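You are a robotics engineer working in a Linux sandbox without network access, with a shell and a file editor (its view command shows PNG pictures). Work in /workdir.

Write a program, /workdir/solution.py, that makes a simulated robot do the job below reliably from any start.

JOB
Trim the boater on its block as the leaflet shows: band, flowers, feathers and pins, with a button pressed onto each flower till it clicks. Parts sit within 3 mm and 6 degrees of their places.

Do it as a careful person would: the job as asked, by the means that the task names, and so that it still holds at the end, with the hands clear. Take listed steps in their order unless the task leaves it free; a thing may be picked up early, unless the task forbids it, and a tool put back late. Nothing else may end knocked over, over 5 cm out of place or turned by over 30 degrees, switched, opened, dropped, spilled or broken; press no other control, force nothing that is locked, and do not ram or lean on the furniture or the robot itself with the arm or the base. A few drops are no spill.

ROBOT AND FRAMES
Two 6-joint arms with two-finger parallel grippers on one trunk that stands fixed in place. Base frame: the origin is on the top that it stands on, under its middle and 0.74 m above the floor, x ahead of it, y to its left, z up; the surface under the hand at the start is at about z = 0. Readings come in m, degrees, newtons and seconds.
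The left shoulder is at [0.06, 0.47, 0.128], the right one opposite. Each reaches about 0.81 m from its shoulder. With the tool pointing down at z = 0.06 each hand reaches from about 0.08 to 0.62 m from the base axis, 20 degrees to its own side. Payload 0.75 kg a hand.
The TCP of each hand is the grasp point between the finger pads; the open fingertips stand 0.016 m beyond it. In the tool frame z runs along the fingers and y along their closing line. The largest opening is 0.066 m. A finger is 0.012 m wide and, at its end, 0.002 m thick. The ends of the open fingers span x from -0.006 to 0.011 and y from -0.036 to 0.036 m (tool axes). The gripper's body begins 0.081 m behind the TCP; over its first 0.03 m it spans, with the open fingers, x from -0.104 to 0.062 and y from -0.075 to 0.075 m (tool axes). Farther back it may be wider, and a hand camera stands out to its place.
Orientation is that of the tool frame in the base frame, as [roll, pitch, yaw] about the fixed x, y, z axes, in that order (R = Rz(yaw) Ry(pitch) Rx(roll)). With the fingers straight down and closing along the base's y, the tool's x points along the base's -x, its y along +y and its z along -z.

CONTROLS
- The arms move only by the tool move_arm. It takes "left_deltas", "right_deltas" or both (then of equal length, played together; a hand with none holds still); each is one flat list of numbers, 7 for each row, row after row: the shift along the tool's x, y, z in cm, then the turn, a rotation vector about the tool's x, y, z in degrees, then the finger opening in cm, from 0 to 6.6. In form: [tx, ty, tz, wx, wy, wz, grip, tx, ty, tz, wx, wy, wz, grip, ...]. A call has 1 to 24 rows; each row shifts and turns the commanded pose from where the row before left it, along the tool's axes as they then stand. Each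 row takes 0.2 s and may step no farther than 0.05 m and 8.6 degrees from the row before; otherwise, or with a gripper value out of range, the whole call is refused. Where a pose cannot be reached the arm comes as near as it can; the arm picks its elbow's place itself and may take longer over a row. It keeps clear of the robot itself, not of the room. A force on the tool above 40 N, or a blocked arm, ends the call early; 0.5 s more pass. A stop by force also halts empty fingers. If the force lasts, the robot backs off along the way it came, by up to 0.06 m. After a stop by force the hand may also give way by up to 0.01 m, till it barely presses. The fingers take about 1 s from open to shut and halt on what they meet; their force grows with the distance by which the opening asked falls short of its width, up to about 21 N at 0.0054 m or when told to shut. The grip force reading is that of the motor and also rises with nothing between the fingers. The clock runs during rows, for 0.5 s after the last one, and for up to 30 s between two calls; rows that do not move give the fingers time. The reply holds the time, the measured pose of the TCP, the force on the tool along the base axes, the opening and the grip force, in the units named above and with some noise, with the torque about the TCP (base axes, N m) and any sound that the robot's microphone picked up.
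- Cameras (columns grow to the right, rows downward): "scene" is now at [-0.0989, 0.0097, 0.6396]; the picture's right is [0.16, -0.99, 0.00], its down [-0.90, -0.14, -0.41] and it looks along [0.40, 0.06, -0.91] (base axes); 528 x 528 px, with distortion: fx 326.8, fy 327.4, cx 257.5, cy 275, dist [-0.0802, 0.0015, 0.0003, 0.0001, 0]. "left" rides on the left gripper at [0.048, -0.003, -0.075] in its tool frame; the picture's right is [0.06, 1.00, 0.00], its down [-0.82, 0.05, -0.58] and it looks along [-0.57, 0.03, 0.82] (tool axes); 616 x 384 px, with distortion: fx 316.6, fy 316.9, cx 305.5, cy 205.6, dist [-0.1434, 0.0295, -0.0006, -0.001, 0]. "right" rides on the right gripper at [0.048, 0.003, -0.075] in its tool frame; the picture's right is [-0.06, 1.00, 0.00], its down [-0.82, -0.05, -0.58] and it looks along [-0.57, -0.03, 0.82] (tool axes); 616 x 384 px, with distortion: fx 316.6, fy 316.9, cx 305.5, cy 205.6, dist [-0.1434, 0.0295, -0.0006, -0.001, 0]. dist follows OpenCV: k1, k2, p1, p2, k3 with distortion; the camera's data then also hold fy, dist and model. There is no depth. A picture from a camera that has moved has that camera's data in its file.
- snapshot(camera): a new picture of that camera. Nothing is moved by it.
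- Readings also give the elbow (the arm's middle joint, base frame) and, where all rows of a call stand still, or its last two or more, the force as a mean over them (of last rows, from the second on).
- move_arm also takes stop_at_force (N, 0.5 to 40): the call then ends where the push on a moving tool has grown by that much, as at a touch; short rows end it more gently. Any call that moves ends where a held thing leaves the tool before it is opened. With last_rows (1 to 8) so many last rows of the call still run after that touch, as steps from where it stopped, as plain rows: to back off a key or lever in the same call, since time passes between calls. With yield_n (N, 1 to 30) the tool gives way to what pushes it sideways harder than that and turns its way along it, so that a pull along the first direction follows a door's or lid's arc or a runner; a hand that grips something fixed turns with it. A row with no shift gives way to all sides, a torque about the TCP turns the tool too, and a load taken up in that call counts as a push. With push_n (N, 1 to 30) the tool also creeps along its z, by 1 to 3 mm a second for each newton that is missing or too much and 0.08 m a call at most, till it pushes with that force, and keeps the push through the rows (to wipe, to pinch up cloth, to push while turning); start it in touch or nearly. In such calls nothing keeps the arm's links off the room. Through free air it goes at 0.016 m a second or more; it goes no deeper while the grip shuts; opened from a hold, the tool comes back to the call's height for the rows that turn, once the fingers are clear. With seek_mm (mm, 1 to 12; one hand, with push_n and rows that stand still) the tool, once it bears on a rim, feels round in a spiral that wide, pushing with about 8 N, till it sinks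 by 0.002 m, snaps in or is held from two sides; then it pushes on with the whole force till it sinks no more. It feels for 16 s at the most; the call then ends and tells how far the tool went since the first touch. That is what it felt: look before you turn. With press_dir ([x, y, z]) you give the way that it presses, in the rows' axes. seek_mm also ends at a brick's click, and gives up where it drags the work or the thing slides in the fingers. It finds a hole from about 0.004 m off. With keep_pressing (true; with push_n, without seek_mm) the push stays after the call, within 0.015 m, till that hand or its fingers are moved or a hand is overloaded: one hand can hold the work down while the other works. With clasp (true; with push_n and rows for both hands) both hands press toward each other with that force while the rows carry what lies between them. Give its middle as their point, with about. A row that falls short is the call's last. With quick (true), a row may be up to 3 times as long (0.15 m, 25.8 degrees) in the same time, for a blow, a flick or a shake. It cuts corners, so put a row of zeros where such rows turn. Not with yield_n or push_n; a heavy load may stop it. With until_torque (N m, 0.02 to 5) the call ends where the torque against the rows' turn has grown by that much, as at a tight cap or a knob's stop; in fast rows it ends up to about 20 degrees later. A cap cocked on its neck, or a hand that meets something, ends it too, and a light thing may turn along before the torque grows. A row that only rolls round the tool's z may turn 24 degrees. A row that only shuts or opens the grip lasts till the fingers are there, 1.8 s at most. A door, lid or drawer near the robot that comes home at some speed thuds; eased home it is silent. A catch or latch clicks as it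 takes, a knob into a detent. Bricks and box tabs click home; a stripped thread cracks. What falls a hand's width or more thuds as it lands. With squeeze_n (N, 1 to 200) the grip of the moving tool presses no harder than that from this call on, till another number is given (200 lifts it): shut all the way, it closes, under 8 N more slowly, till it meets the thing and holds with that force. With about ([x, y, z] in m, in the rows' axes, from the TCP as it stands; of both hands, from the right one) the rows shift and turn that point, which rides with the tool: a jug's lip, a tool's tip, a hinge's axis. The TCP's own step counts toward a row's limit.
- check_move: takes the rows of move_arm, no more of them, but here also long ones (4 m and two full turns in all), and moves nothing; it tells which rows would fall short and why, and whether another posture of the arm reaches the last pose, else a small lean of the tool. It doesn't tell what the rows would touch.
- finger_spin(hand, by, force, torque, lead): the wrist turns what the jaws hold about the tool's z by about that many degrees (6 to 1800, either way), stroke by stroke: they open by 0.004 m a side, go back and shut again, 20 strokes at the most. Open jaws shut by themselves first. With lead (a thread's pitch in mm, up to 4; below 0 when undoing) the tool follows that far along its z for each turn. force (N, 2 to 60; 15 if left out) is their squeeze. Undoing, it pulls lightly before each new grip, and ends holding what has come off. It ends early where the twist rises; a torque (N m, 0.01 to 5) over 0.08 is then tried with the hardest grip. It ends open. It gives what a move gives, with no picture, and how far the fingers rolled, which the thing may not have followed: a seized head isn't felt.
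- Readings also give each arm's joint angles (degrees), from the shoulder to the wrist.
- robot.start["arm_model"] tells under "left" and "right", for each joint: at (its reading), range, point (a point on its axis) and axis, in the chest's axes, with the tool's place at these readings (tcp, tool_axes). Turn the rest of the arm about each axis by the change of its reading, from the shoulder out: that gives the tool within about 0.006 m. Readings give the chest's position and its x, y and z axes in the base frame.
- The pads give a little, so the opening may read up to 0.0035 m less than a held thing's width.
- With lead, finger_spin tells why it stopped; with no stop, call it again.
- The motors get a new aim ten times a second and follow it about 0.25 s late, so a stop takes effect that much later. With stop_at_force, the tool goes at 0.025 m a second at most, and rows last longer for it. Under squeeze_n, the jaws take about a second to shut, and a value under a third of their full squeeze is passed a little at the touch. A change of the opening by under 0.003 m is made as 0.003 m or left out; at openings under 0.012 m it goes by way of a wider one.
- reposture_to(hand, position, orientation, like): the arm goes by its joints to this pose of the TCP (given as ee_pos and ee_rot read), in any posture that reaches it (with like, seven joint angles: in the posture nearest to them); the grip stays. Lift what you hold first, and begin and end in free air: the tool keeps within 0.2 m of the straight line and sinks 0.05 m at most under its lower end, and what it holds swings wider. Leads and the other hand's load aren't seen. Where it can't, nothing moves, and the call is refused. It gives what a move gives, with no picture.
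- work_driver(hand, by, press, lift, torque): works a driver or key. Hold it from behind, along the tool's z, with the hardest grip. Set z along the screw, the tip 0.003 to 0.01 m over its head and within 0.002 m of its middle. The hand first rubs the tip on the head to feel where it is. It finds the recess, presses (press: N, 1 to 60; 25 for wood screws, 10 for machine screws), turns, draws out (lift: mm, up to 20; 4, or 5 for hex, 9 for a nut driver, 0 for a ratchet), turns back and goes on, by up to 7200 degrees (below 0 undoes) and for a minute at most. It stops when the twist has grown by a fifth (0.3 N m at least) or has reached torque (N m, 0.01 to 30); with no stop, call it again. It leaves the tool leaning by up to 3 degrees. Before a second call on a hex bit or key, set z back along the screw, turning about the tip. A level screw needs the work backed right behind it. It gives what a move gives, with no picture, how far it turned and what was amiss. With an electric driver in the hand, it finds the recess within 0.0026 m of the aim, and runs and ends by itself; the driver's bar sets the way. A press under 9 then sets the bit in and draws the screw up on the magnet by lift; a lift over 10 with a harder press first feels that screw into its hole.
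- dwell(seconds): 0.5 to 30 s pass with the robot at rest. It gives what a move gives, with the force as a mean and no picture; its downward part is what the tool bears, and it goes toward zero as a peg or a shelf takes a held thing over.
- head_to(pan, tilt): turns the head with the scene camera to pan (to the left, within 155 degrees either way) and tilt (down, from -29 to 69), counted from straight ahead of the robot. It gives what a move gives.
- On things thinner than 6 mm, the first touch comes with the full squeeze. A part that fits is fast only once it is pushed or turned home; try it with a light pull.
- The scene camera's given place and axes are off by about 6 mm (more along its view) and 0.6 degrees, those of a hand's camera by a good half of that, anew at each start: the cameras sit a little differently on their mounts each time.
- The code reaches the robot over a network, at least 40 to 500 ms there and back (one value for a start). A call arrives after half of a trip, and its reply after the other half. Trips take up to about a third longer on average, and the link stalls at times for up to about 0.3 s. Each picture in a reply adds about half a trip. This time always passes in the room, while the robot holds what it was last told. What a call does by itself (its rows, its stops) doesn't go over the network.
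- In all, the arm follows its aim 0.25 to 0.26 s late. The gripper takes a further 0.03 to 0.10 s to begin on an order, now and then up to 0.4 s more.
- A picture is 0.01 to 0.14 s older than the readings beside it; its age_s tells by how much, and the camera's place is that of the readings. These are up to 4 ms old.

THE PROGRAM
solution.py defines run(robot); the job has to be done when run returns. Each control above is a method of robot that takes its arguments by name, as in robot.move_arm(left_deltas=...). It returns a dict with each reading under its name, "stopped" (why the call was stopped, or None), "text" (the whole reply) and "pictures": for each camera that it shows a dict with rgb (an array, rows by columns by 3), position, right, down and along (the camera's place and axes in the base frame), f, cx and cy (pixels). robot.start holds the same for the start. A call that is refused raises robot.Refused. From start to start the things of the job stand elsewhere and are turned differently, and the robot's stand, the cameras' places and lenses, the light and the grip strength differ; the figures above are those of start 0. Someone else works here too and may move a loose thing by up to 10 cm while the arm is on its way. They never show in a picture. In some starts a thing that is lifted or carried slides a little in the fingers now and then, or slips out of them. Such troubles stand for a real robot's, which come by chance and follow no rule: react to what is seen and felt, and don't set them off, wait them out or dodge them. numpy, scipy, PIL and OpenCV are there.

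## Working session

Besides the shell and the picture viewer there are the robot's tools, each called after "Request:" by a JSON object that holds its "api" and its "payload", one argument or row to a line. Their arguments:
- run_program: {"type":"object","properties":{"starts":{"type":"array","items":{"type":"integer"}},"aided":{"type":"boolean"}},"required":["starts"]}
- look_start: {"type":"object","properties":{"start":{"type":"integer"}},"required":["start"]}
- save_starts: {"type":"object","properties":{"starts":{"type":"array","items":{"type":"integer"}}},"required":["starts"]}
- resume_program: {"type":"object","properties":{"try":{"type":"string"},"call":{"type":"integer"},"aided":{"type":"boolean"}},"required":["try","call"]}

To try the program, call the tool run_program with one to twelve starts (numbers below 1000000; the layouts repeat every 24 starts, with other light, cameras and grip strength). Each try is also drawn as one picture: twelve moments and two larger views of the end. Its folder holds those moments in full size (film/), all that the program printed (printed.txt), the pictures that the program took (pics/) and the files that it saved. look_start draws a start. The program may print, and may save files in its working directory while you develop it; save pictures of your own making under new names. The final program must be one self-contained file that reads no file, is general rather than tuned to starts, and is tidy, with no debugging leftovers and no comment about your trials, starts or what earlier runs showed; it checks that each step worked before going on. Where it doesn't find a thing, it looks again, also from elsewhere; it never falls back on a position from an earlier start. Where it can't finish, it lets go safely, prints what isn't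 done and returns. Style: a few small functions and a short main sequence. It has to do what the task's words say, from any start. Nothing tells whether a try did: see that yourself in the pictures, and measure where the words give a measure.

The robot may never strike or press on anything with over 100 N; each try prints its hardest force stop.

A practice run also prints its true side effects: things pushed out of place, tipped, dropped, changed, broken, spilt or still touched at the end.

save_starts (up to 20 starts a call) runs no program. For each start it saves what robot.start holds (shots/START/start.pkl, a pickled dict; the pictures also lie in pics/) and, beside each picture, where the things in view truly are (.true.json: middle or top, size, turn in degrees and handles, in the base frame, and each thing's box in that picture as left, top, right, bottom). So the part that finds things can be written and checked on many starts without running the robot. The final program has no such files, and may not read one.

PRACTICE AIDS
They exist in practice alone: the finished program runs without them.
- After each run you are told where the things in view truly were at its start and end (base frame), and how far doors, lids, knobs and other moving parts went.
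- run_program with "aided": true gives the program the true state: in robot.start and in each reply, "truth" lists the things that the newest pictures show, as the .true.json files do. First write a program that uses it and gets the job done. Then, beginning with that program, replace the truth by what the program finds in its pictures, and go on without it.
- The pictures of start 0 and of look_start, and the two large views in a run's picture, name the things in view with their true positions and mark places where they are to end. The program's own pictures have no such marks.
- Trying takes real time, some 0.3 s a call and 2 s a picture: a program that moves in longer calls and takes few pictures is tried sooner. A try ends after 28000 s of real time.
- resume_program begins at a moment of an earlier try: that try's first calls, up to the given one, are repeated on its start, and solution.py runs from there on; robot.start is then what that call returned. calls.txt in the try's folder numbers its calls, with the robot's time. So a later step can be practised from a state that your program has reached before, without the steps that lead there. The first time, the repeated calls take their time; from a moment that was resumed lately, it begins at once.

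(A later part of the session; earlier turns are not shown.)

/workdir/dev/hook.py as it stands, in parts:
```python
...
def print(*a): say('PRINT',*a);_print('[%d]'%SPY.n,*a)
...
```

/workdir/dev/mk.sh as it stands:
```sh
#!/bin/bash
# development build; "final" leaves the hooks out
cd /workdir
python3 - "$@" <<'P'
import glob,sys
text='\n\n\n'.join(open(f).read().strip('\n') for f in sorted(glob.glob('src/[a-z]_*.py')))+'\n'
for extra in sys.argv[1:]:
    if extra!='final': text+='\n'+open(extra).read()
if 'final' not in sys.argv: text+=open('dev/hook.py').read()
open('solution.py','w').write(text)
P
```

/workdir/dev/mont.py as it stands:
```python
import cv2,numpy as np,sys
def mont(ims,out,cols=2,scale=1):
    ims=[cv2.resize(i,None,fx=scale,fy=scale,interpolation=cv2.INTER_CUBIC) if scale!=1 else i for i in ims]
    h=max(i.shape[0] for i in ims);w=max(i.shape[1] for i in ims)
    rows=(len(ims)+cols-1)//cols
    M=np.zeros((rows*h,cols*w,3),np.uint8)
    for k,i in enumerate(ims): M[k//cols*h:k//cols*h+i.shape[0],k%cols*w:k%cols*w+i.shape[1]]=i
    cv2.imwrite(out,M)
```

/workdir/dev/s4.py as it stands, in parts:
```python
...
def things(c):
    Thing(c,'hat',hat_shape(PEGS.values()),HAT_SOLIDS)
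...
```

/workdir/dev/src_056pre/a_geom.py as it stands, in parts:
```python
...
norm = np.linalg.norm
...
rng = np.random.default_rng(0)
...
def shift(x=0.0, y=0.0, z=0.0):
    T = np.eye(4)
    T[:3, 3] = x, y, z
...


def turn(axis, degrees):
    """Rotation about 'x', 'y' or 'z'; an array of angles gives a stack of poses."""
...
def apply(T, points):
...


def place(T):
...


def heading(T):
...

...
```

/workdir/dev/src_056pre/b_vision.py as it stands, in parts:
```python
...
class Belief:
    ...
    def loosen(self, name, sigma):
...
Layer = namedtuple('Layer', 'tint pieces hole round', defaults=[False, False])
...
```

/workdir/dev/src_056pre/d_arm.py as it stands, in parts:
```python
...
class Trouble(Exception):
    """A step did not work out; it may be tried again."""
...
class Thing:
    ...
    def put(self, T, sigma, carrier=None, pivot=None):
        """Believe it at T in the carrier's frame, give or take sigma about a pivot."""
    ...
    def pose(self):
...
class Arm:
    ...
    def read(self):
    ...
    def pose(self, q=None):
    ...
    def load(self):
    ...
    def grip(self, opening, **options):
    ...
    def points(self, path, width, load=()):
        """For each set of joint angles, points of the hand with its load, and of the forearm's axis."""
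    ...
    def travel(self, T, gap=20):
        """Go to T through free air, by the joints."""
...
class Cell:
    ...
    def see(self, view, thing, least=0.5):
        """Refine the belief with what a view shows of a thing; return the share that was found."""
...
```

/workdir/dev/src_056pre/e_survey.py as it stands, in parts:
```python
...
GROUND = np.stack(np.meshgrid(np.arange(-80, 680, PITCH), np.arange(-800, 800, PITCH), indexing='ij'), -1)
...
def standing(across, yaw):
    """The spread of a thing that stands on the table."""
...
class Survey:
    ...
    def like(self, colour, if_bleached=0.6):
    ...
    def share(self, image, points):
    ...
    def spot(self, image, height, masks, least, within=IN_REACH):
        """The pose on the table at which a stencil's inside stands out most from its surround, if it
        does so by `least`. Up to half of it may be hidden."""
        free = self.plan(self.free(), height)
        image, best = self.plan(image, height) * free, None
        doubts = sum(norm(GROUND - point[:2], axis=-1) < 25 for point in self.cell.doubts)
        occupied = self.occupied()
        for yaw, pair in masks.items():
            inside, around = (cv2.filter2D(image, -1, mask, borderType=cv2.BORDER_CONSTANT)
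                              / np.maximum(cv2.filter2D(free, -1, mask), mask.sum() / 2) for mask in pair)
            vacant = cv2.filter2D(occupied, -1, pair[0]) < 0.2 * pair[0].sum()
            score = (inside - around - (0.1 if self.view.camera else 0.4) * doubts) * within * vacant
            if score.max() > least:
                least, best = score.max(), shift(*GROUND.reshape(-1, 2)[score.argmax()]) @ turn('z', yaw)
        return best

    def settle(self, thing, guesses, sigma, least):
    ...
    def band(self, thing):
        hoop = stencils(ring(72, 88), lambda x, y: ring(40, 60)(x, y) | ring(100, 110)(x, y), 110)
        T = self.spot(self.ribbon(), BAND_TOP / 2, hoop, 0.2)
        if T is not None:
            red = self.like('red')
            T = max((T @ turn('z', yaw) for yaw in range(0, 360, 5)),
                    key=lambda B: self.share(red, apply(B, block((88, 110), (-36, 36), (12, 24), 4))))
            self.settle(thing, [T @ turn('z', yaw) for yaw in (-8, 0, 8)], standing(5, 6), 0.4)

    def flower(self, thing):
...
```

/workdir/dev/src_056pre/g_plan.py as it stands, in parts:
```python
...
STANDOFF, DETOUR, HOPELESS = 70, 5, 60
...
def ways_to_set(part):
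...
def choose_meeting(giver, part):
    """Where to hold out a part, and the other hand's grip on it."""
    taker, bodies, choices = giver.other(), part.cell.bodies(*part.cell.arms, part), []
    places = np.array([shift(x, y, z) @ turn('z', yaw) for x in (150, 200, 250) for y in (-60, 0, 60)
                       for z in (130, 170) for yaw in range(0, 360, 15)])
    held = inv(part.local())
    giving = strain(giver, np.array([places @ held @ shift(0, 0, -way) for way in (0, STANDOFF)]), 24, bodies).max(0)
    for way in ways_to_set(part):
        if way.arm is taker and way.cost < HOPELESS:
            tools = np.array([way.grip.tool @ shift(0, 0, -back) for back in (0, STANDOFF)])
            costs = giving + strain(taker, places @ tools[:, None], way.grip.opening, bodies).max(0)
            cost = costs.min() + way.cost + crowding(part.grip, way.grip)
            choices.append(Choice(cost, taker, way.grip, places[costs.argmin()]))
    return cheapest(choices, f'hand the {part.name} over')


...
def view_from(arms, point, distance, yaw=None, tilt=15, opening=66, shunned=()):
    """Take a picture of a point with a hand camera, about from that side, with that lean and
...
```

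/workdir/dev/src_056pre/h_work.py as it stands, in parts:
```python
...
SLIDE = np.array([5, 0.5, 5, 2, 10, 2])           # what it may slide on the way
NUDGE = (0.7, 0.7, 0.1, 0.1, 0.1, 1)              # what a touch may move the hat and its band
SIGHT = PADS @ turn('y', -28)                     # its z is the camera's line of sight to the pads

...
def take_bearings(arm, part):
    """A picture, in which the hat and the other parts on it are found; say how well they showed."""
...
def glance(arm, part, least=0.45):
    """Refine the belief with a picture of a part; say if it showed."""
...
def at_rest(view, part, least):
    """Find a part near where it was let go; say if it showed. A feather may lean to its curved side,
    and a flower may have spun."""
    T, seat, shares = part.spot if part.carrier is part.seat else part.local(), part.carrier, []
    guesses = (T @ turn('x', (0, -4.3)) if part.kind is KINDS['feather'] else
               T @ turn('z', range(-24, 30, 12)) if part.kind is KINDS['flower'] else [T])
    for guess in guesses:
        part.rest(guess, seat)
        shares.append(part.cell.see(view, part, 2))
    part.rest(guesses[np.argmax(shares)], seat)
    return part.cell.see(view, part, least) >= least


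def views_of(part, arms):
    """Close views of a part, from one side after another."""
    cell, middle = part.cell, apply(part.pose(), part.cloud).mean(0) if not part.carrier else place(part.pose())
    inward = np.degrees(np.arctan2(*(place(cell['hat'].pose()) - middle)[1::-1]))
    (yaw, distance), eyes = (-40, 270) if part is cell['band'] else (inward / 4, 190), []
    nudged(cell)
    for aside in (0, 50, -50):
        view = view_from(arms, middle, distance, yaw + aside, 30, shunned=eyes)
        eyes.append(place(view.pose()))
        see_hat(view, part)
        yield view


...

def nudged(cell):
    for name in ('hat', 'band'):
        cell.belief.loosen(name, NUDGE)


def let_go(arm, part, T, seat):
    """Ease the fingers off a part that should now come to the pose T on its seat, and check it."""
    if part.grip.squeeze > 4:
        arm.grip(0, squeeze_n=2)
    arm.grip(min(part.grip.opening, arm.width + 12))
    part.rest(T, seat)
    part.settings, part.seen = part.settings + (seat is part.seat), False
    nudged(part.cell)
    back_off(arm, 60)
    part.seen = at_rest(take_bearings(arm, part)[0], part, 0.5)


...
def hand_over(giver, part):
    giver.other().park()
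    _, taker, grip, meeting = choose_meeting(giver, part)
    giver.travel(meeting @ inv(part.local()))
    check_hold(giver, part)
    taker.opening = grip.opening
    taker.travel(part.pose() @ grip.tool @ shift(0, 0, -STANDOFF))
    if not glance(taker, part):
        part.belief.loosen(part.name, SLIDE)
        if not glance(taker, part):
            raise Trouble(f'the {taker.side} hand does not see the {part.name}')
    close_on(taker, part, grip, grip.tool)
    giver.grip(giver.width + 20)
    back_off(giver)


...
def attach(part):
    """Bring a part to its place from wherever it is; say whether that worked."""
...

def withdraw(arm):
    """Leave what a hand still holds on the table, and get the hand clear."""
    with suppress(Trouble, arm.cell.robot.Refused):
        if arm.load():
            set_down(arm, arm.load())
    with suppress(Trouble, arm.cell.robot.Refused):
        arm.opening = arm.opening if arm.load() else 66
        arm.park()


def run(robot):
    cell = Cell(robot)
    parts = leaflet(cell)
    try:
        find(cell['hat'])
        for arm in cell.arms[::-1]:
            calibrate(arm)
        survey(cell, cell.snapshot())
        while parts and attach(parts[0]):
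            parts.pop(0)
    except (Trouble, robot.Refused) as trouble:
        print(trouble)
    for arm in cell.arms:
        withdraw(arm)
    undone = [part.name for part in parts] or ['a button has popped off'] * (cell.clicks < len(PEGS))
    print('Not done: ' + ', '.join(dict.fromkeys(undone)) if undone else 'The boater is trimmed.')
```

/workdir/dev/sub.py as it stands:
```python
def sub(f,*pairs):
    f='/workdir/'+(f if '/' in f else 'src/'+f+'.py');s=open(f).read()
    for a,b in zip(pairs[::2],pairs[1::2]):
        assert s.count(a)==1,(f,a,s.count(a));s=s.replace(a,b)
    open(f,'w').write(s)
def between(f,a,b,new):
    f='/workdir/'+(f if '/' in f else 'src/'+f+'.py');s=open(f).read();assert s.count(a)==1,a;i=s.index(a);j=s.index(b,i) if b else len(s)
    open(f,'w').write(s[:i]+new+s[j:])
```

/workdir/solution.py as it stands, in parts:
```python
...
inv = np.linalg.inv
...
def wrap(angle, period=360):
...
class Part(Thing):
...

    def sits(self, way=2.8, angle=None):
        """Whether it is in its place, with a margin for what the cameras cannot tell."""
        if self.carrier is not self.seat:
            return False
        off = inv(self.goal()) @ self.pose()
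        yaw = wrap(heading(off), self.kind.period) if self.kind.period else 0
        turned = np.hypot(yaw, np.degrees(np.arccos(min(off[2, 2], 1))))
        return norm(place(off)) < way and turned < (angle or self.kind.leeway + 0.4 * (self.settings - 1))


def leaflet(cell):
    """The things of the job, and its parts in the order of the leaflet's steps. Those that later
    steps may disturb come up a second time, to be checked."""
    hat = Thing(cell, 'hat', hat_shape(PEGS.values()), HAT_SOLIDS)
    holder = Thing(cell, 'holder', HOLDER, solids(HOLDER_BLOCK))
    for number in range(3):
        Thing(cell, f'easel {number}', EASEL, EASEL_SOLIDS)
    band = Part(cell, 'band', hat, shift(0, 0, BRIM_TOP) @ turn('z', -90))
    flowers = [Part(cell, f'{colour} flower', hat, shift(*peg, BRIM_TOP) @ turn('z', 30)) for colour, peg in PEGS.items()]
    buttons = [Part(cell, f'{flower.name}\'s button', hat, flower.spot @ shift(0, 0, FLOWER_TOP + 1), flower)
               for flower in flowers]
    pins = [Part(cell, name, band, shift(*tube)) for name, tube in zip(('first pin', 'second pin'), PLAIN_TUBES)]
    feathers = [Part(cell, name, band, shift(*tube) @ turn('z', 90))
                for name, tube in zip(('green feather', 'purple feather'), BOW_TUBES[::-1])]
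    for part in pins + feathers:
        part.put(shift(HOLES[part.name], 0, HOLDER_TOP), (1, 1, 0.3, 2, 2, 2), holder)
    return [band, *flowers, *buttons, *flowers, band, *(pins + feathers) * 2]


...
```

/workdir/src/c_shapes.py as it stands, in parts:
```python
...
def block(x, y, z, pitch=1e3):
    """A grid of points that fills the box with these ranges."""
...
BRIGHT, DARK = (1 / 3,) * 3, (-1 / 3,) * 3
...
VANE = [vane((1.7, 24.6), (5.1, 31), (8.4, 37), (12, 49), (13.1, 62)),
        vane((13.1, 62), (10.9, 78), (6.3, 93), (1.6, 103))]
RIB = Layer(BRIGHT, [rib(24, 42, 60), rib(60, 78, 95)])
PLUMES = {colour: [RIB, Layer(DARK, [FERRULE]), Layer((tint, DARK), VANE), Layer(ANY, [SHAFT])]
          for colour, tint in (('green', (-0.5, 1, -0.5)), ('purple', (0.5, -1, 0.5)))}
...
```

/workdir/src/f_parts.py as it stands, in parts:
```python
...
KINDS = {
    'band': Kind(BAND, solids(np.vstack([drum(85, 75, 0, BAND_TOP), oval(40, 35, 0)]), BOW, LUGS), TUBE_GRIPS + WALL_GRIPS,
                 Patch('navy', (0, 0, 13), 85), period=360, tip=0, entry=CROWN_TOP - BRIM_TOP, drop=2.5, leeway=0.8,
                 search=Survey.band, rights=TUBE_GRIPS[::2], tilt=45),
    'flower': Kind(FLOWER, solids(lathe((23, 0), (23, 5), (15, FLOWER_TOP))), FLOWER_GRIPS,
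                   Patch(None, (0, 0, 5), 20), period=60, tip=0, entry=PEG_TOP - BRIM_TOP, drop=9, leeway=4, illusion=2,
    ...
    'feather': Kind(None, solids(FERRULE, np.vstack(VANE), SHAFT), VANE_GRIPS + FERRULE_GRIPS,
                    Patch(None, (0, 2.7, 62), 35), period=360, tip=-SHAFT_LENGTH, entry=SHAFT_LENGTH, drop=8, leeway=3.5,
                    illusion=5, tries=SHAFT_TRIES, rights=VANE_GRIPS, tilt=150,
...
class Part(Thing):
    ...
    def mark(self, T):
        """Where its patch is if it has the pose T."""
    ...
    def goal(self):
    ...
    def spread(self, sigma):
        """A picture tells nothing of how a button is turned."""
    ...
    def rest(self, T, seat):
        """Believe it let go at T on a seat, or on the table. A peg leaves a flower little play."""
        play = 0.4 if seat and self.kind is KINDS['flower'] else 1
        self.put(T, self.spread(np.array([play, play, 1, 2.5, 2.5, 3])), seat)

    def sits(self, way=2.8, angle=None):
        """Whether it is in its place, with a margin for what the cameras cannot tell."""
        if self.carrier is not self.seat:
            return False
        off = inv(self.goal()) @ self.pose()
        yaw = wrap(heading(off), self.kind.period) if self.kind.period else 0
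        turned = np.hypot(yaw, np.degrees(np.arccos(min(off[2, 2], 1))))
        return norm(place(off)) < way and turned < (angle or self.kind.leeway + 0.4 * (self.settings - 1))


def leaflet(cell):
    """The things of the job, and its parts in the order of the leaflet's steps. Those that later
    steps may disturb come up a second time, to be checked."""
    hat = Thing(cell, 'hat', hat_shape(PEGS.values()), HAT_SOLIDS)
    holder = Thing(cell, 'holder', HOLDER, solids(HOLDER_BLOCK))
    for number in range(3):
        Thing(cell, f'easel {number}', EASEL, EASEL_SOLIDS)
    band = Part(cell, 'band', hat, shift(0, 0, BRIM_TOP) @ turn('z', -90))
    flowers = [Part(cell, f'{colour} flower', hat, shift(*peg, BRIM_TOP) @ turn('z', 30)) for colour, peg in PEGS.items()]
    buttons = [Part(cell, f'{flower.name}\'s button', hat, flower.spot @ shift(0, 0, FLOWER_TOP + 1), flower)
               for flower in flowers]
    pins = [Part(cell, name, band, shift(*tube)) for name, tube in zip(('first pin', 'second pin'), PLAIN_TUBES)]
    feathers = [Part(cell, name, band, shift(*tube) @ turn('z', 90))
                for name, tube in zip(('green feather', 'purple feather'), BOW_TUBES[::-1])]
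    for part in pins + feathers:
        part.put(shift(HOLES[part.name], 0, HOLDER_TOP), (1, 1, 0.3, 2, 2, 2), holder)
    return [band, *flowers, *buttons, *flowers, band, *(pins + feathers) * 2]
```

View /workdir/pics/a.png

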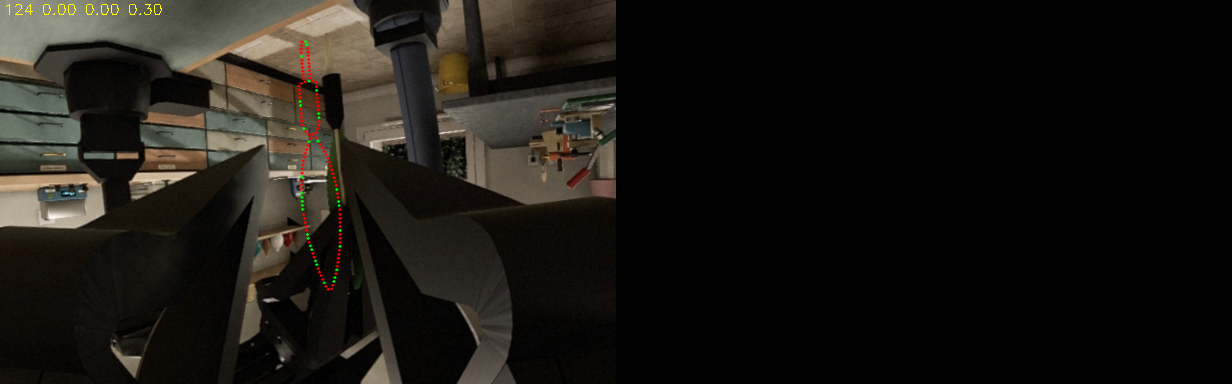

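```bash
cd /workdir; python3 - <<'P'
exec(open('dev/sub.py').read())
sub('c_shapes',"Layer((tint, DARK), VANE)","Layer((tint, np.divide(DARK, 2)), VANE)")
sub('e_survey',
"""        doubts = sum(norm(GROUND - point[:2], axis=-1) < 25 for point in self.cell.doubts)
        occupied = self.occupied()
""","""        doubts = sum(norm(GROUND - point[:2], axis=-1) < 25 for point in self.cell.doubts)
        doubts, occupied = doubts * least * (0.2 if self.view.camera else 0.8), self.occupied()
""","score = (inside - around - (0.1 if self.view.camera else 0.4) * doubts) * within * vacant","score = (inside - around - doubts) * within * vacant",
"""            red = self.like('red')
            T = max((T @ turn('z', yaw) for yaw in range(0, 360, 5)),
                    key=lambda B: self.share(red, apply(B, block((88, 110), (-36, 36), (12, 24), 4))))
            self.settle(thing, [T @ turn('z', yaw) for yaw in (-8, 0, 8)], standing(5, 6), 0.4)
""","""            red, ways = self.like('red'), T @ turn('z', range(0, 360, 5))
            bows = [self.share(red, apply(B, block((88, 110), (-36, 36), (12, 24), 4))) for B in ways]
            if max(bows) > 0.12:
                self.settle(thing, ways[np.argmax(bows)] @ turn('z', (-8, 0, 8)), standing(5, 6), 0.4)
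""")
sub('g_plan',"""    for way in ways_to_set(part):
        if way.arm is taker""","""    giving += 2 * part.troubles * rng.random(len(places))
    for way in ways_to_set(part):
        if way.arm is taker""")
sub('f_parts',"drop=8, leeway=3.5,","drop=8, leeway=4.3,",
"""        play = 0.4 if seat and self.kind is KINDS['flower'] else 1
        self.put(T, self.spread(np.array([play, play, 1, 2.5, 2.5, 3])), seat)
""","""        play = 0.4 if seat and self.kind is KINDS['flower'] else 0.6 if seat and self.kind.tip else 1
        self.put(T, self.spread(np.array([play, play, 1, 2.5, 2.5, 10 if self.kind is KINDS['feather'] else 3])), seat)
""",
"""        \"\"\"Whether it is in its place, with a margin for what the cameras cannot tell.\"\"\"
""","""        \"\"\"Whether its foot and middle are in their place, with a margin for what the cameras cannot
        tell. The margin narrows with each handling, and with all that would be handled along.\"\"\"
""",
"""        return norm(place(off)) < way and turned < (angle or self.kind.leeway + 0.4 * (self.settings - 1))
""","""        points = np.outer((0, 0.5), (0, 0, np.ptp(self.cloud[:, 2]) + 2 * self.kind.tip))
        riders = sum(thing.carrier is self for thing in self.cell.things.values())
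        leeway = self.kind.leeway + 0.4 * min(self.settings - 1, 3) + 0.2 * riders
        return norm(apply(off, points) - points, axis=1).max() < way and turned < (angle or leeway)
""",
"""    \"\"\"The things of the job, and its parts in the order of the leaflet's steps. Those that later
    steps may disturb come up a second time, to be checked.\"\"\"""","""    \"\"\"The things of the job, and its parts in the order of the leaflet's steps: those round the crown,
    then those that the band carries. What later steps may disturb comes up again, to be checked.\"\"\"""",
"return [band, *flowers, *buttons, *flowers, band, *(pins + feathers) * 2]","return [band, *flowers, *buttons, *flowers], [band, *pins, *feathers]")
sub('h_work',
"""    \"\"\"Find a part near where it was let go; say if it showed. A feather may lean to its curved side,
    and a flower may have spun.\"\"\"""","""    \"\"\"Find a part near where it was let go; say if it showed. Flowers and feathers may have spun, and
    a feather may lean to its curved side.\"\"\"""",
"""    guesses = (T @ turn('x', (0, -4.3)) if part.kind is KINDS['feather'] else
""","""    spins = turn('z', sorted(range(-180, 180, 20), key=abs))
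    guesses = (np.vstack(T @ spins[:, None] @ turn('x', (0, -4.3))) if part.kind is KINDS['feather'] else
""",
"""        shares.append(part.cell.see(view, part, 2))
    part.rest(""","""        shares.append(part.cell.see(view, part, 2) - len(shares) / 500)
    part.rest(""",
"""    \"\"\"Close views of a part, from one side after another.\"\"\"
    cell, middle = part.cell, apply(part.pose(), part.cloud).mean(0) if not part.carrier else place(part.pose())
    inward = np.degrees(np.arctan2(*(place(cell['hat'].pose()) - middle)[1::-1]))
    (yaw, distance), eyes = (-40, 270) if part is cell['band'] else (inward / 4, 190), []
    nudged(cell)
    for aside in (0, 50, -50):
        view = view_from(arms, middle, distance, yaw + aside, 30, shunned=eyes)
""","""    \"\"\"Close views of a part, from one side after another. A feather's twist shows best from high
    above its outer face.\"\"\"
    cell, middle = part.cell, apply(part.pose(), part.cloud).mean(0) if not part.carrier else place(part.pose())
    inward = np.degrees(np.arctan2(*(place(cell['hat'].pose()) - middle)[1::-1]))
    (yaw, tilt, distance), eyes = (-40, 30, 270) if part is cell['band'] else (inward / 4, 30, 190), []
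    if part.kind is KINDS['feather'] and part.carrier is part.seat:
        middle, yaw, tilt = part.mark(part.goal()), heading(part.goal()) + 90, 15
    nudged(cell)
    for aside in (0, 50, -50):
        view = view_from(arms, middle, distance, yaw + aside, tilt, shunned=eyes)
""",
"""    for name in ('hat', 'band'):
        cell.belief.loosen(name, NUDGE)
""","""    cell.belief.loosen('hat', standing(0.7, 1) * np.array([1, 1, 0.5, 1, 1, 1]))
    cell.belief.loosen('band', (0.7, 0.7, 0, 0, 0, 1))
""",
"NUDGE = (0.7, 0.7, 0.1, 0.1, 0.1, 1)              # what a touch may move the hat and its band\n","",
"""def nudged(cell):
    cell.belief.loosen('hat', standing(0.7, 1) * np.array([1, 1, 0.5, 1, 1, 1]))
""","""def nudged(cell):
    \"\"\"Allow for what a touch may move the hat and its band.\"\"\"
    cell.belief.loosen('hat', (0.7, 0.7, 0.1, 0.1, 0.1, 1))
""",
"""    part.seen = at_rest(take_bearings(arm, part)[0], part, 0.5)
""","""    if part.kind is not KINDS['feather']:
        part.seen = at_rest(take_bearings(arm, part)[0], part, 0.5)
""",
"""    taker.opening = grip.opening
    taker.travel(part.pose() @ grip.tool @ shift(0, 0, -STANDOFF))
    if not glance(taker, part):
        part.belief.loosen(part.name, SLIDE)
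        if not glance(taker, part):
            raise Trouble(f'the {taker.side} hand does not see the {part.name}')
""","""    taker.opening = grip.opening + 25
    taker.travel(part.pose() @ grip.tool @ shift(0, 0, -STANDOFF))
    if not glance(taker, part):
        part.belief.loosen(part.name, np.maximum(SLIDE, 4))
        if not glance(taker, part):
            raise Trouble(f'the {taker.side} hand does not see the {part.name}')
    taker.opening = grip.opening
""",
"""def withdraw(arm):""","""def trim(todo, last):
    \"\"\"Attach the parts in their order, and go over the last ones again till none needs a hand.
    What stays in `todo` is not done.\"\"\"
    for _ in range(5):
        settings = [part.settings for part in last]
        while todo and attach(todo[0]):
            todo.pop(0)
        if todo or settings == [part.settings for part in last]:
            return
        todo += last


def withdraw(arm):""",
"""    parts = leaflet(cell)
""","""    first, last = leaflet(cell)
    todo = first + last
""",
"""        while parts and attach(parts[0]):
            parts.pop(0)
""","""        trim(todo, last)
""","[part.name for part in parts] or","[part.name for part in todo] or")
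P
cat > dev/k6b.py <<'P'
exec(open('/workdir/dev/k6.py').read().split("if __name__=='__main__':\n    report")[0])
def real(v,p):
    p.settings=1;at_rest(v,p,.6);return p.sits()
MODES={'real':real}
if __name__=='__main__':
    VS=[v for v in pickle.load(open('dev/fviews.pk','rb')) if v['tag']=='out15']
    with mp.Pool(2) as p: out=sum(p.map(one,VS),[])
    for o in sorted(out,key=lambda o:(o[4]>2,abs(o[6]))): print('true yaw %d tilt %d | est %.1f tilt %.1f mid %.1f'%(o[6],o[4],o[7],o[3],o[10]),o[8],end='\n' if o[4]>2 or not o[8] and abs(o[6])<5 else '; ') if abs(o[6])<9 or abs(o[6]-o[7])>3 else 0
P
export OMP_NUM_THREADS=1; time python3 dev/k6b.py; python3 - <<'P'
exec(open('/workdir/dev/lib.py').read())
for k,K in KINDS.items():
    c=np.vstack([s.points[::1 + len(s.points) // 40] for s in K.solids]);print(k,(np.ptp(c[:,2])+2*K.tip)/2)
P
```

```text
true yaw 0 tilt 0 | est 0.2 tilt 0.4 mid 0.7 True; true yaw 0 tilt 0 | est 0.8 tilt 0.5 mid 0.1 True; true yaw 1 tilt 0 | est 1.5 tilt 0.6 mid 0.6 True; true yaw 1 tilt 0 | est 2.2 tilt 0.7 mid 1.1 True; true yaw 1 tilt 0 | est -0.1 tilt 0.2 mid 1.0 True; true yaw 1 tilt 0 | est 2.0 tilt 0.2 mid 0.4 True; true yaw 1 tilt 0 | est 1.5 tilt 2.7 mid 1.9 True; true yaw -2 tilt 0 | est -2.4 tilt 3.4 mid 3.2 False
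true yaw 2 tilt 0 | est 1.8 tilt 0.6 mid 0.0 True; true yaw -3 tilt 0 | est -3.2 tilt 3.4 mid 2.5 False
true yaw -3 tilt 0 | est -2.9 tilt 0.5 mid 0.2 True; true yaw 3 tilt 0 | est 4.0 tilt 1.3 mid 1.0 True; true yaw -4 tilt 0 | est -4.1 tilt 0.5 mid 0.3 True; true yaw -4 tilt 0 | est -4.3 tilt 0.3 mid 0.3 True; true yaw 4 tilt 0 | est 5.6 tilt 0.5 mid 0.3 False
true yaw 4 tilt 0 | est 4.6 tilt 3.1 mid 2.3 False
true yaw -4 tilt 0 | est -2.6 tilt 0.8 mid 0.8 True; true yaw 5 tilt 0 | est 4.2 tilt 0.3 mid 0.8 True; true yaw 5 tilt 0 | est 5.1 tilt 0.3 mid 0.3 False; true yaw 5 tilt 0 | est 5.0 tilt 0.3 mid 0.7 False; true yaw -5 tilt 0 | est -4.2 tilt 0.5 mid 0.5 True; true yaw -6 tilt 0 | est -6.1 tilt 3.2 mid 2.2 False; true yaw -6 tilt 0 | est -6.1 tilt 2.5 mid 2.0 False; true yaw 6 tilt 0 | est 6.2 tilt 2.7 mid 2.4 False; true yaw -7 tilt 0 | est -7.1 tilt 1.0 mid 0.9 False; true yaw 7 tilt 0 | est 7.6 tilt 2.6 mid 2.1 False; true yaw 7 tilt 0 | est 7.5 tilt 2.6 mid 2.1 False; true yaw -7 tilt 0 | est -4.2 tilt 0.4 mid 2.9 False; true yaw -7 tilt 0 | est -6.1 tilt 0.7 mid 0.7 False; true yaw 8 tilt 0 | est 8.5 tilt 3.2 mid 2.2 False; true yaw -8 tilt 0 | est -7.4 tilt 1.0 mid 0.9 False; true yaw 1 tilt 5 | est 0.2 tilt 5.0 mid 3.8 False
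true yaw -2 tilt 5 | est -2.3 tilt 5.1 mid 4.3 False
true yaw 3 tilt 5 | est 2.2 tilt 5.0 mid 3.8 False
true yaw -3 tilt 5 | est -2.9 tilt 4.4 mid 3.2 False
true yaw -6 tilt 5 | est -6.5 tilt 4.7 mid 3.8 False
true yaw -36 tilt 5 | est -39.5 tilt 4.5 mid 4.0 False
band 13.0
flower 5.5
button 7.0
pin 10.238888865951534
feather 41.02051282051282
real	1m43.664s
user	3m8.026s
sys	0m0.499s
```

```bash
cd /workdir; python3 - <<'P'
exec(open('dev/sub.py').read())
between('f_parts',"    def sits(self","\n\ndef leaflet",'''    def sits(self, way=2.7, angle=None):
        """Whether its foot and its middle are in place, with a margin for what the cameras cannot tell.
        The more often it was set and the more it carries, the less another try is worth."""
        if self.carrier is not self.seat:
            return False
        off = inv(self.goal()) @ self.pose()
        points = np.outer((0, 0.5), (0, 0, np.ptp(self.cloud[:, 2]) + 2 * self.kind.tip))
        yaw = wrap(heading(off), self.kind.period) if self.kind.period else 0
        turned = np.hypot(yaw, np.degrees(np.arccos(min(off[2, 2], 1))))
        grace = self.settings - 1 + sum(thing.carrier is self for thing in self.cell.things.values()) / 2
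        return (norm(apply(off, points) - points, axis=1).max() < way + 0.1 * grace
                and turned < (angle or self.kind.leeway + 0.4 * grace))
''')
sub('f_parts',"way=2.7","way=2.8")
P
grep -n "NUDGE" src/*.py; dev/mk.sh; python3 -c "import solution"; python3 -m pyflakes solution.py 2>/dev/null | head -5
```

```text
(no output)
```

Request:
{"api": "run_program", "payload": {
  "starts": [400,401,402,403,404,405,406,407]
}}

```text
start 400: the program ran to its end; ended at 1314 s after 704 calls; force stops 0; side effects: none; picture: runs/056_start400/film.png
truly, at the start (base frame, m): navy hat band middle [0.191, 0.291, 0.013], turned 30.0 degrees; green feather middle [0.421, 0.385, 0.07], turned -90.0 degrees; pearl hat pin middle [0.42, 0.285, 0.038], turned -90.0 degrees; purple feather middle [0.421, 0.335, 0.07], turned -90.0 degrees; pearl hat pin middle [0.42, 0.235, 0.038], turned -90.0 degrees; red felt flower middle [0.192, -0.011, 0.006], turned -152.0 degrees; yellow felt flower middle [0.094, -0.294, 0.006], turned 39.0 degrees; pink felt flower middle [0.182, -0.224, 0.006], turned 63.0 degrees; blue felt flower middle [0.422, -0.291, 0.006], turned -64.0 degrees; gilt press button middle [0.432, 0.145, 0.007], turned 86.0 degrees; gilt press button middle [0.407, -0.211, 0.007], turned 167.0 degrees; gilt press button middle [0.332, -0.134, 0.007], turned 40.0 degrees; gilt press button middle [0.239, -0.167, 0.007], turned -165.0 degrees; plain boater middle [0.342, 0.02, 0.055], turned -90.0 degrees; feather holder middle [0.42, 0.31, 0.014], turned -90.0 degrees; leaflet middle [0.588, -0.153, 0.133], turned -90.0 degrees
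truly, at the end (base frame, m): navy hat band middle [0.343, 0.016, 0.038], turned -89.0 degrees; green feather middle [0.325, -0.073, 0.093], turned 5.0 degrees; pearl hat pin middle [0.362, 0.115, 0.061], turned -118.0 degrees; purple feather middle [0.362, -0.072, 0.093], turned 4.0 degrees; pearl hat pin middle [0.323, 0.115, 0.061], turned -89.0 degrees; red felt flower middle [0.281, 0.107, 0.031], turned -29.0 degrees; yellow felt flower middle [0.246, 0.053, 0.031], turned -30.0 degrees; pink felt flower middle [0.247, -0.015, 0.031], turned 150.0 degrees; blue felt flower middle [0.283, -0.069, 0.031], turned -30.0 degrees; gilt press button middle [0.247, -0.016, 0.044], turned 24.0 degrees; gilt press button middle [0.283, -0.069, 0.044], turned -164.0 degrees; gilt press button middle [0.246, 0.053, 0.044], turned 100.0 degrees; gilt press button middle [0.281, 0.108, 0.044], turned -73.0 degrees; long brim piece middle [0.34, -0.47, 0.012], turned 0.0 degrees; short brim piece middle [0.34, -0.55, 0.012], turned 90.0 degrees; short brim piece middle [0.34, -0.39, 0.012], turned 90.0 degrees
[420] the blue flower's button is not where it was; trying again
[704] The boater is trimmed.
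[704] calls 704 pictures 155 time 1313.5 cpu 202 MB 672

start 401: the program ran to its end; ended at 1472 s after 730 calls; force stops 0; side effects: none; picture: runs/056_start401/film.png
truly, at the start (base frame, m): navy hat band middle [0.173, 0.271, 0.013], turned -8.0 degrees; green feather middle [0.416, 0.368, 0.07], turned -84.0 degrees; pearl hat pin middle [0.426, 0.269, 0.038], turned -84.0 degrees; purple feather middle [0.421, 0.319, 0.07], turned -84.0 degrees; pearl hat pin middle [0.431, 0.219, 0.038], turned -84.0 degrees; red felt flower middle [0.444, -0.107, 0.006], turned -85.0 degrees; yellow felt flower middle [0.376, -0.308, 0.006], turned -78.0 degrees; pink felt flower middle [0.355, -0.222, 0.006], turned -28.0 degrees; blue felt flower middle [0.191, -0.043, 0.006], turned 157.0 degrees; gilt press button middle [0.458, -0.34, 0.007], turned 95.0 degrees; gilt press button middle [0.266, -0.313, 0.007], turned -59.0 degrees; gilt press button middle [0.288, -0.229, 0.007], turned -166.0 degrees; gilt press button middle [0.215, -0.1, 0.007], turned 175.0 degrees; plain boater middle [0.342, 0.02, 0.055], turned -90.0 degrees; feather holder middle [0.423, 0.294, 0.014], turned -84.0 degrees; leaflet middle [0.591, -0.161, 0.133], turned -89.0 degrees
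truly, at the end (base frame, m): navy hat band middle [0.342, 0.016, 0.038], turned -90.0 degrees; green feather middle [0.323, -0.073, 0.093], turned 3.0 degrees; pearl hat pin middle [0.362, 0.114, 0.061], turned -90.0 degrees; purple feather middle [0.36, -0.073, 0.093], turned 3.0 degrees; pearl hat pin middle [0.323, 0.115, 0.061], turned -32.0 degrees; red felt flower middle [0.28, 0.107, 0.031], turned -149.0 degrees; yellow felt flower middle [0.246, 0.052, 0.031], turned 31.0 degrees; pink felt flower middle [0.246, -0.016, 0.031], turned -88.0 degrees; blue felt flower middle [0.283, -0.07, 0.031], turned -148.0 degrees; gilt press button middle [0.282, -0.07, 0.044], turned -132.0 degrees; gilt press button middle [0.247, -0.016, 0.044], turned -50.0 degrees; gilt press button middle [0.246, 0.052, 0.045], turned -77.0 degrees; gilt press button middle [0.281, 0.107, 0.044], turned -131.0 degrees; long brim piece middle [0.34, -0.47, 0.012], turned 0.0 degrees; short brim piece middle [0.34, -0.55, 0.012], turned 90.0 degrees; short brim piece middle [0.34, -0.39, 0.012], turned 90.0 degrees
[397] the pink flower's button is not where it was; trying again
[730] The boater is trimmed.
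[730] calls 730 pictures 166 time 1471.7 cpu 214 MB 538

start 402: the program ran to its end; ended at 1688 s after 789 calls; force stops 0; side effects: none; picture: runs/056_start402/film.png
truly, at the start (base frame, m): navy hat band middle [0.247, 0.316, 0.013], turned 76.0 degrees; green feather middle [0.432, 0.385, 0.07], turned -90.0 degrees; pearl hat pin middle [0.43, 0.285, 0.038], turned -90.0 degrees; purple feather middle [0.432, 0.335, 0.07], turned -90.0 degrees; pearl hat pin middle [0.43, 0.235, 0.038], turned -90.0 degrees; red felt flower middle [0.256, -0.173, 0.006], turned -156.0 degrees; yellow felt flower middle [0.343, -0.306, 0.006], turned -102.0 degrees; pink felt flower middle [0.125, 0.005, 0.006], turned -105.0 degrees; blue felt flower middle [0.24, -0.268, 0.006], turned -50.0 degrees; gilt press button middle [0.339, -0.237, 0.007], turned -164.0 degrees; gilt press button middle [0.435, -0.15, 0.007], turned -95.0 degrees; gilt press button middle [0.403, -0.307, 0.007], turned -8.0 degrees; gilt press button middle [0.066, -0.133, 0.007], turned 92.0 degrees; plain boater middle [0.342, 0.02, 0.055], turned -90.0 degrees; leaflet middle [0.594, -0.143, 0.133], turned -89.0 degrees; feather holder middle [0.43, 0.31, 0.014], turned -90.0 degrees
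truly, at the end (base frame, m): navy hat band middle [0.343, 0.015, 0.038], turned -88.0 degrees; green feather middle [0.326, -0.074, 0.093], turned 2.0 degrees; pearl hat pin middle [0.358, 0.115, 0.061], turned -114.0 degrees; purple feather middle [0.364, -0.073, 0.093], turned 3.0 degrees; pearl hat pin middle [0.32, 0.113, 0.061], turned -88.0 degrees; red felt flower middle [0.278, 0.106, 0.031], turned -88.0 degrees; yellow felt flower middle [0.245, 0.05, 0.031], turned -28.0 degrees; pink felt flower middle [0.247, -0.018, 0.031], turned -148.0 degrees; blue felt flower middle [0.284, -0.071, 0.031], turned -30.0 degrees; gilt press button middle [0.245, 0.05, 0.044], turned -44.0 degrees; gilt press button middle [0.279, 0.106, 0.044], turned -35.0 degrees; gilt press button middle [0.285, -0.071, 0.044], turned 85.0 degrees; gilt press button middle [0.248, -0.018, 0.044], turned 32.0 degrees; long brim piece middle [0.34, -0.47, 0.012], turned 0.0 degrees; short brim piece middle [0.34, -0.55, 0.012], turned 90.0 degrees; short brim piece middle [0.34, -0.39, 0.012], turned 90.0 degrees
[596] the green feather is not where it was; trying again
[789] The boater is trimmed.
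[789] calls 789 pictures 173 time 1688.3 cpu 232 MB 656

start 403: the program ran to its end; ended at 1531 s after 764 calls; force stops 1, the hardest at 40 N; side effects: none; picture: runs/056_start403/film.png
truly, at the start (base frame, m): navy hat band middle [0.275, 0.395, 0.013], turned -70.0 degrees; green feather middle [0.433, 0.386, 0.07], turned -90.0 degrees; pearl hat pin middle [0.431, 0.286, 0.038], turned -90.0 degrees; purple feather middle [0.433, 0.336, 0.07], turned -90.0 degrees; pearl hat pin middle [0.431, 0.236, 0.038], turned -90.0 degrees; red felt flower middle [0.045, -0.115, 0.006], turned 106.0 degrees; yellow felt flower middle [0.429, -0.132, 0.006], turned -88.0 degrees; pink felt flower middle [0.102, -0.251, 0.006], turned 29.0 degrees; blue felt flower middle [0.282, -0.175, 0.006], turned -7.0 degrees; gilt press button middle [0.193, 0.015, 0.007], turned -53.0 degrees; gilt press button middle [0.39, -0.234, 0.007], turned -68.0 degrees; gilt press button middle [0.336, -0.29, 0.007], turned -115.0 degrees; gilt press button middle [0.433, -0.284, 0.007], turned 1.0 degrees; plain boater middle [0.342, 0.02, 0.055], turned -90.0 degrees; leaflet middle [0.589, -0.16, 0.133], turned -90.0 degrees; feather holder middle [0.431, 0.311, 0.014], turned -90.0 degrees
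truly, at the end (base frame, m): navy hat band middle [0.342, 0.016, 0.038], turned -89.0 degrees; green feather middle [0.325, -0.074, 0.093], turned 2.0 degrees; pearl hat pin middle [0.36, 0.114, 0.061], turned -115.0 degrees; purple feather middle [0.363, -0.073, 0.093], turned 1.0 degrees; pearl hat pin middle [0.321, 0.114, 0.061], turned -89.0 degrees; red felt flower middle [0.279, 0.107, 0.031], turned 32.0 degrees; yellow felt flower middle [0.244, 0.052, 0.031], turned -29.0 degrees; pink felt flower middle [0.246, -0.017, 0.031], turned 92.0 degrees; blue felt flower middle [0.283, -0.071, 0.031], turned 31.0 degrees; gilt press button middle [0.279, 0.107, 0.044], turned -83.0 degrees; gilt press button middle [0.283, -0.07, 0.044], turned -2.0 degrees; gilt press button middle [0.245, 0.052, 0.044], turned -144.0 degrees; gilt press button middle [0.247, -0.017, 0.044], turned 68.0 degrees; long brim piece middle [0.34, -0.47, 0.012], turned 0.0 degrees; short brim piece middle [0.34, -0.55, 0.012], turned 90.0 degrees; short brim piece middle [0.34, -0.39, 0.012], turned 90.0 degrees
[401] the right arm was stopped: stopped in row 5 (right hand): the force on the tool passed its limit at 40 N (the readings are from after the stop); the commanded pose is now the measured one; trying again
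[764] The boater is trimmed.
[764] calls 764 pictures 170 time 1530.5 cpu 207 MB 616

start 404: the program ran to its end; ended at 1740 s after 851 calls; force stops 0; side effects: none; picture: runs/056_start404/film.png
truly, at the start (base frame, m): navy hat band middle [0.241, 0.275, 0.013], turned -12.0 degrees; green feather middle [0.424, 0.376, 0.07], turned -89.0 degrees; pearl hat pin middle [0.425, 0.276, 0.038], turned -89.0 degrees; purple feather middle [0.425, 0.326, 0.07], turned -89.0 degrees; pearl hat pin middle [0.426, 0.226, 0.038], turned -89.0 degrees; red felt flower middle [0.143, -0.329, 0.006], turned -114.0 degrees; yellow felt flower middle [0.158, -0.194, 0.006], turned 146.0 degrees; pink felt flower middle [0.151, 0.098, 0.006], turned -102.0 degrees; blue felt flower middle [0.323, -0.196, 0.006], turned -173.0 degrees; gilt press button middle [0.191, -0.066, 0.007], turned -37.0 degrees; gilt press button middle [0.151, -0.103, 0.007], turned -23.0 degrees; gilt press button middle [0.352, -0.127, 0.007], turned 0.0 degrees; gilt press button middle [0.336, -0.253, 0.007], turned -59.0 degrees; plain boater middle [0.342, 0.02, 0.055], turned -90.0 degrees; feather holder middle [0.424, 0.301, 0.014], turned -89.0 degrees; leaflet middle [0.576, 0.31, 0.133], turned 90.0 degrees
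truly, at the end (base frame, m): navy hat band middle [0.342, 0.014, 0.038], turned -92.0 degrees; green feather middle [0.319, -0.073, 0.093], turned -2.0 degrees; pearl hat pin middle [0.364, 0.112, 0.061], turned -123.0 degrees; purple feather middle [0.357, -0.075, 0.093], turned 0.0 degrees; pearl hat pin middle [0.326, 0.114, 0.061], turned -92.0 degrees; red felt flower middle [0.283, 0.109, 0.031], turned -91.0 degrees; yellow felt flower middle [0.247, 0.056, 0.031], turned -151.0 degrees; pink felt flower middle [0.245, -0.012, 0.031], turned -152.0 degrees; blue felt flower middle [0.279, -0.068, 0.031], turned -32.0 degrees; gilt press button middle [0.283, 0.11, 0.044], turned -39.0 degrees; gilt press button middle [0.247, 0.056, 0.044], turned 5.0 degrees; gilt press button middle [0.279, -0.068, 0.044], turned 135.0 degrees; gilt press button middle [0.245, -0.013, 0.044], turned -89.0 degrees; long brim piece middle [0.34, -0.47, 0.012], turned 0.0 degrees; short brim piece middle [0.34, -0.55, 0.012], turned 90.0 degrees; short brim piece middle [0.34, -0.39, 0.012], turned 90.0 degrees
[33] the left arm was stopped: stopped in row 6 (left hand): the held thing left the tool; the commanded pose is now the measured one; trying again
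[58] the left arm was stopped: stopped in row 7 (left hand): the held thing left the tool; the commanded pose is now the measured one; trying again
[851] The boater is trimmed.
[851] calls 851 pictures 191 time 1739.7 cpu 269 MB 601

start 405: the program ran to its end; ended at 1373 s after 709 calls; force stops 0; side effects: none; picture: runs/056_start405/film.png
truly, at the start (base frame, m): navy hat band middle [0.218, 0.327, 0.013], turned 83.0 degrees; green feather middle [0.378, 0.418, 0.07], turned -83.0 degrees; pearl hat pin middle [0.389, 0.319, 0.038], turned -83.0 degrees; purple feather middle [0.385, 0.369, 0.07], turned -83.0 degrees; pearl hat pin middle [0.396, 0.269, 0.038], turned -83.0 degrees; red felt flower middle [0.134, -0.141, 0.006], turned -150.0 degrees; yellow felt flower middle [0.38, -0.128, 0.006], turned -25.0 degrees; pink felt flower middle [0.142, -0.034, 0.006], turned -33.0 degrees; blue felt flower middle [0.22, -0.208, 0.006], turned 90.0 degrees; gilt press button middle [0.407, 0.183, 0.007], turned 108.0 degrees; gilt press button middle [0.288, -0.215, 0.007], turned 18.0 degrees; gilt press button middle [0.41, -0.322, 0.007], turned 157.0 degrees; gilt press button middle [0.175, -0.256, 0.007], turned 90.0 degrees; plain boater middle [0.342, 0.02, 0.055], turned -90.0 degrees; feather holder middle [0.386, 0.344, 0.014], turned -83.0 degrees; leaflet middle [0.576, 0.31, 0.133], turned 90.0 degrees
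truly, at the end (base frame, m): navy hat band middle [0.342, 0.016, 0.038], turned -89.0 degrees; green feather middle [0.325, -0.073, 0.093], turned 1.0 degrees; pearl hat pin middle [0.359, 0.115, 0.061], turned -91.0 degrees; purple feather middle [0.362, -0.072, 0.093], turned 1.0 degrees; pearl hat pin middle [0.321, 0.115, 0.061], turned -62.0 degrees; red felt flower middle [0.28, 0.108, 0.031], turned -91.0 degrees; yellow felt flower middle [0.245, 0.053, 0.031], turned -149.0 degrees; pink felt flower middle [0.246, -0.016, 0.031], turned 31.0 degrees; blue felt flower middle [0.283, -0.069, 0.031], turned 150.0 degrees; gilt press button middle [0.281, 0.108, 0.044], turned 107.0 degrees; gilt press button middle [0.247, -0.016, 0.044], turned 49.0 degrees; gilt press button middle [0.283, -0.069, 0.044], turned -113.0 degrees; gilt press button middle [0.246, 0.053, 0.044], turned 31.0 degrees; long brim piece middle [0.34, -0.47, 0.012], turned 0.0 degrees; short brim piece middle [0.34, -0.55, 0.012], turned 90.0 degrees; short brim piece middle [0.34, -0.39, 0.012], turned 90.0 degrees
[709] The boater is trimmed.
[709] calls 709 pictures 160 time 1372.7 cpu 218 MB 250

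start 406: the program ran to its end; ended at 1491 s after 689 calls; force stops 0; side effects: none; picture: runs/056_start406/film.png
truly, at the start (base frame, m): navy hat band middle [0.136, 0.235, 0.013], turned 175.0 degrees; green feather middle [0.382, 0.335, 0.07], turned -90.0 degrees; pearl hat pin middle [0.38, 0.235, 0.038], turned -90.0 degrees; purple feather middle [0.382, 0.285, 0.07], turned -90.0 degrees; pearl hat pin middle [0.38, 0.185, 0.038], turned -90.0 degrees; red felt flower middle [0.105, -0.079, 0.006], turned -92.0 degrees; yellow felt flower middle [0.374, -0.165, 0.006], turned 110.0 degrees; pink felt flower middle [0.038, -0.245, 0.006], turned -173.0 degrees; blue felt flower middle [0.312, -0.299, 0.006], turned 22.0 degrees; gilt press button middle [0.216, -0.164, 0.007], turned -122.0 degrees; gilt press button middle [0.3, -0.195, 0.007], turned -172.0 degrees; gilt press button middle [0.05, -0.144, 0.007], turned -75.0 degrees; gilt press button middle [0.112, -0.2, 0.007], turned 121.0 degrees; plain boater middle [0.292, -0.03, 0.055], turned -90.0 degrees; feather holder middle [0.38, 0.26, 0.014], turned -90.0 degrees; leaflet middle [0.526, 0.26, 0.133], turned 90.0 degrees
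truly, at the end (base frame, m): navy hat band middle [0.293, -0.035, 0.038], turned -90.0 degrees; green feather middle [0.274, -0.123, 0.093], turned 0.0 degrees; pearl hat pin middle [0.311, 0.064, 0.061], turned -122.0 degrees; purple feather middle [0.312, -0.123, 0.093], turned 1.0 degrees; pearl hat pin middle [0.273, 0.064, 0.061], turned -91.0 degrees; red felt flower middle [0.23, 0.057, 0.031], turned -29.0 degrees; yellow felt flower middle [0.196, 0.002, 0.031], turned 150.0 degrees; pink felt flower middle [0.197, -0.066, 0.031], turned -149.0 degrees; blue felt flower middle [0.233, -0.12, 0.031], turned -88.0 degrees; gilt press button middle [0.196, 0.002, 0.044], turned 178.0 degrees; gilt press button middle [0.197, -0.066, 0.044], turned -110.0 degrees; gilt press button middle [0.231, 0.057, 0.044], turned -75.0 degrees; gilt press button middle [0.233, -0.12, 0.044], turned 151.0 degrees; long brim piece middle [0.29, -0.52, 0.012], turned 0.0 degrees; short brim piece middle [0.29, -0.44, 0.012], turned 90.0 degrees; short brim piece middle [0.29, -0.6, 0.012], turned 90.0 degrees
[689] The boater is trimmed.
[689] calls 689 pictures 151 time 1490.4 cpu 217 MB 246

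start 407: the program ran to its end; ended at 1297 s after 675 calls; force stops 0; side effects: none; picture: runs/056_start407/film.png
truly, at the start (base frame, m): navy hat band middle [0.149, 0.288, 0.013], turned -141.0 degrees; green feather middle [0.379, 0.316, 0.07], turned -88.0 degrees; pearl hat pin middle [0.381, 0.216, 0.038], turned -88.0 degrees; purple feather middle [0.381, 0.266, 0.07], turned -88.0 degrees; pearl hat pin middle [0.383, 0.166, 0.038], turned -88.0 degrees; red felt flower middle [0.09, -0.173, 0.006], turned 86.0 degrees; yellow felt flower middle [0.367, -0.267, 0.006], turned -63.0 degrees; pink felt flower middle [0.389, -0.362, 0.006], turned -158.0 degrees; blue felt flower middle [0.193, -0.227, 0.006], turned -44.0 degrees; gilt press button middle [0.091, 0.042, 0.007], turned -12.0 degrees; gilt press button middle [0.266, -0.187, 0.007], turned 145.0 degrees; gilt press button middle [0.051, -0.283, 0.007], turned 18.0 degrees; gilt press button middle [0.368, -0.193, 0.007], turned 78.0 degrees; plain boater middle [0.292, -0.03, 0.055], turned -90.0 degrees; feather holder middle [0.38, 0.241, 0.014], turned -88.0 degrees; leaflet middle [0.542, -0.19, 0.133], turned -88.0 degrees
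truly, at the end (base frame, m): navy hat band middle [0.291, -0.035, 0.038], turned -90.0 degrees; green feather middle [0.272, -0.123, 0.093], turned 1.0 degrees; pearl hat pin middle [0.31, 0.064, 0.061], turned -123.0 degrees; purple feather middle [0.31, -0.123, 0.093], turned -1.0 degrees; pearl hat pin middle [0.273, 0.063, 0.061], turned -28.0 degrees; red felt flower middle [0.23, 0.058, 0.031], turned 150.0 degrees; yellow felt flower middle [0.196, 0.003, 0.031], turned -30.0 degrees; pink felt flower middle [0.196, -0.065, 0.031], turned -30.0 degrees; blue felt flower middle [0.232, -0.12, 0.031], turned -30.0 degrees; gilt press button middle [0.196, -0.065, 0.044], turned -70.0 degrees; gilt press button middle [0.232, -0.119, 0.044], turned -94.0 degrees; gilt press button middle [0.196, 0.003, 0.044], turned -70.0 degrees; gilt press button middle [0.23, 0.058, 0.045], turned 169.0 degrees; long brim piece middle [0.29, -0.52, 0.012], turned 0.0 degrees; short brim piece middle [0.29, -0.44, 0.012], turned 90.0 degrees; short brim piece middle [0.29, -0.6, 0.012], turned 90.0 degrees
[675] The boater is trimmed.
[675] calls 675 pictures 149 time 1296.5 cpu 221 MB 240
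```

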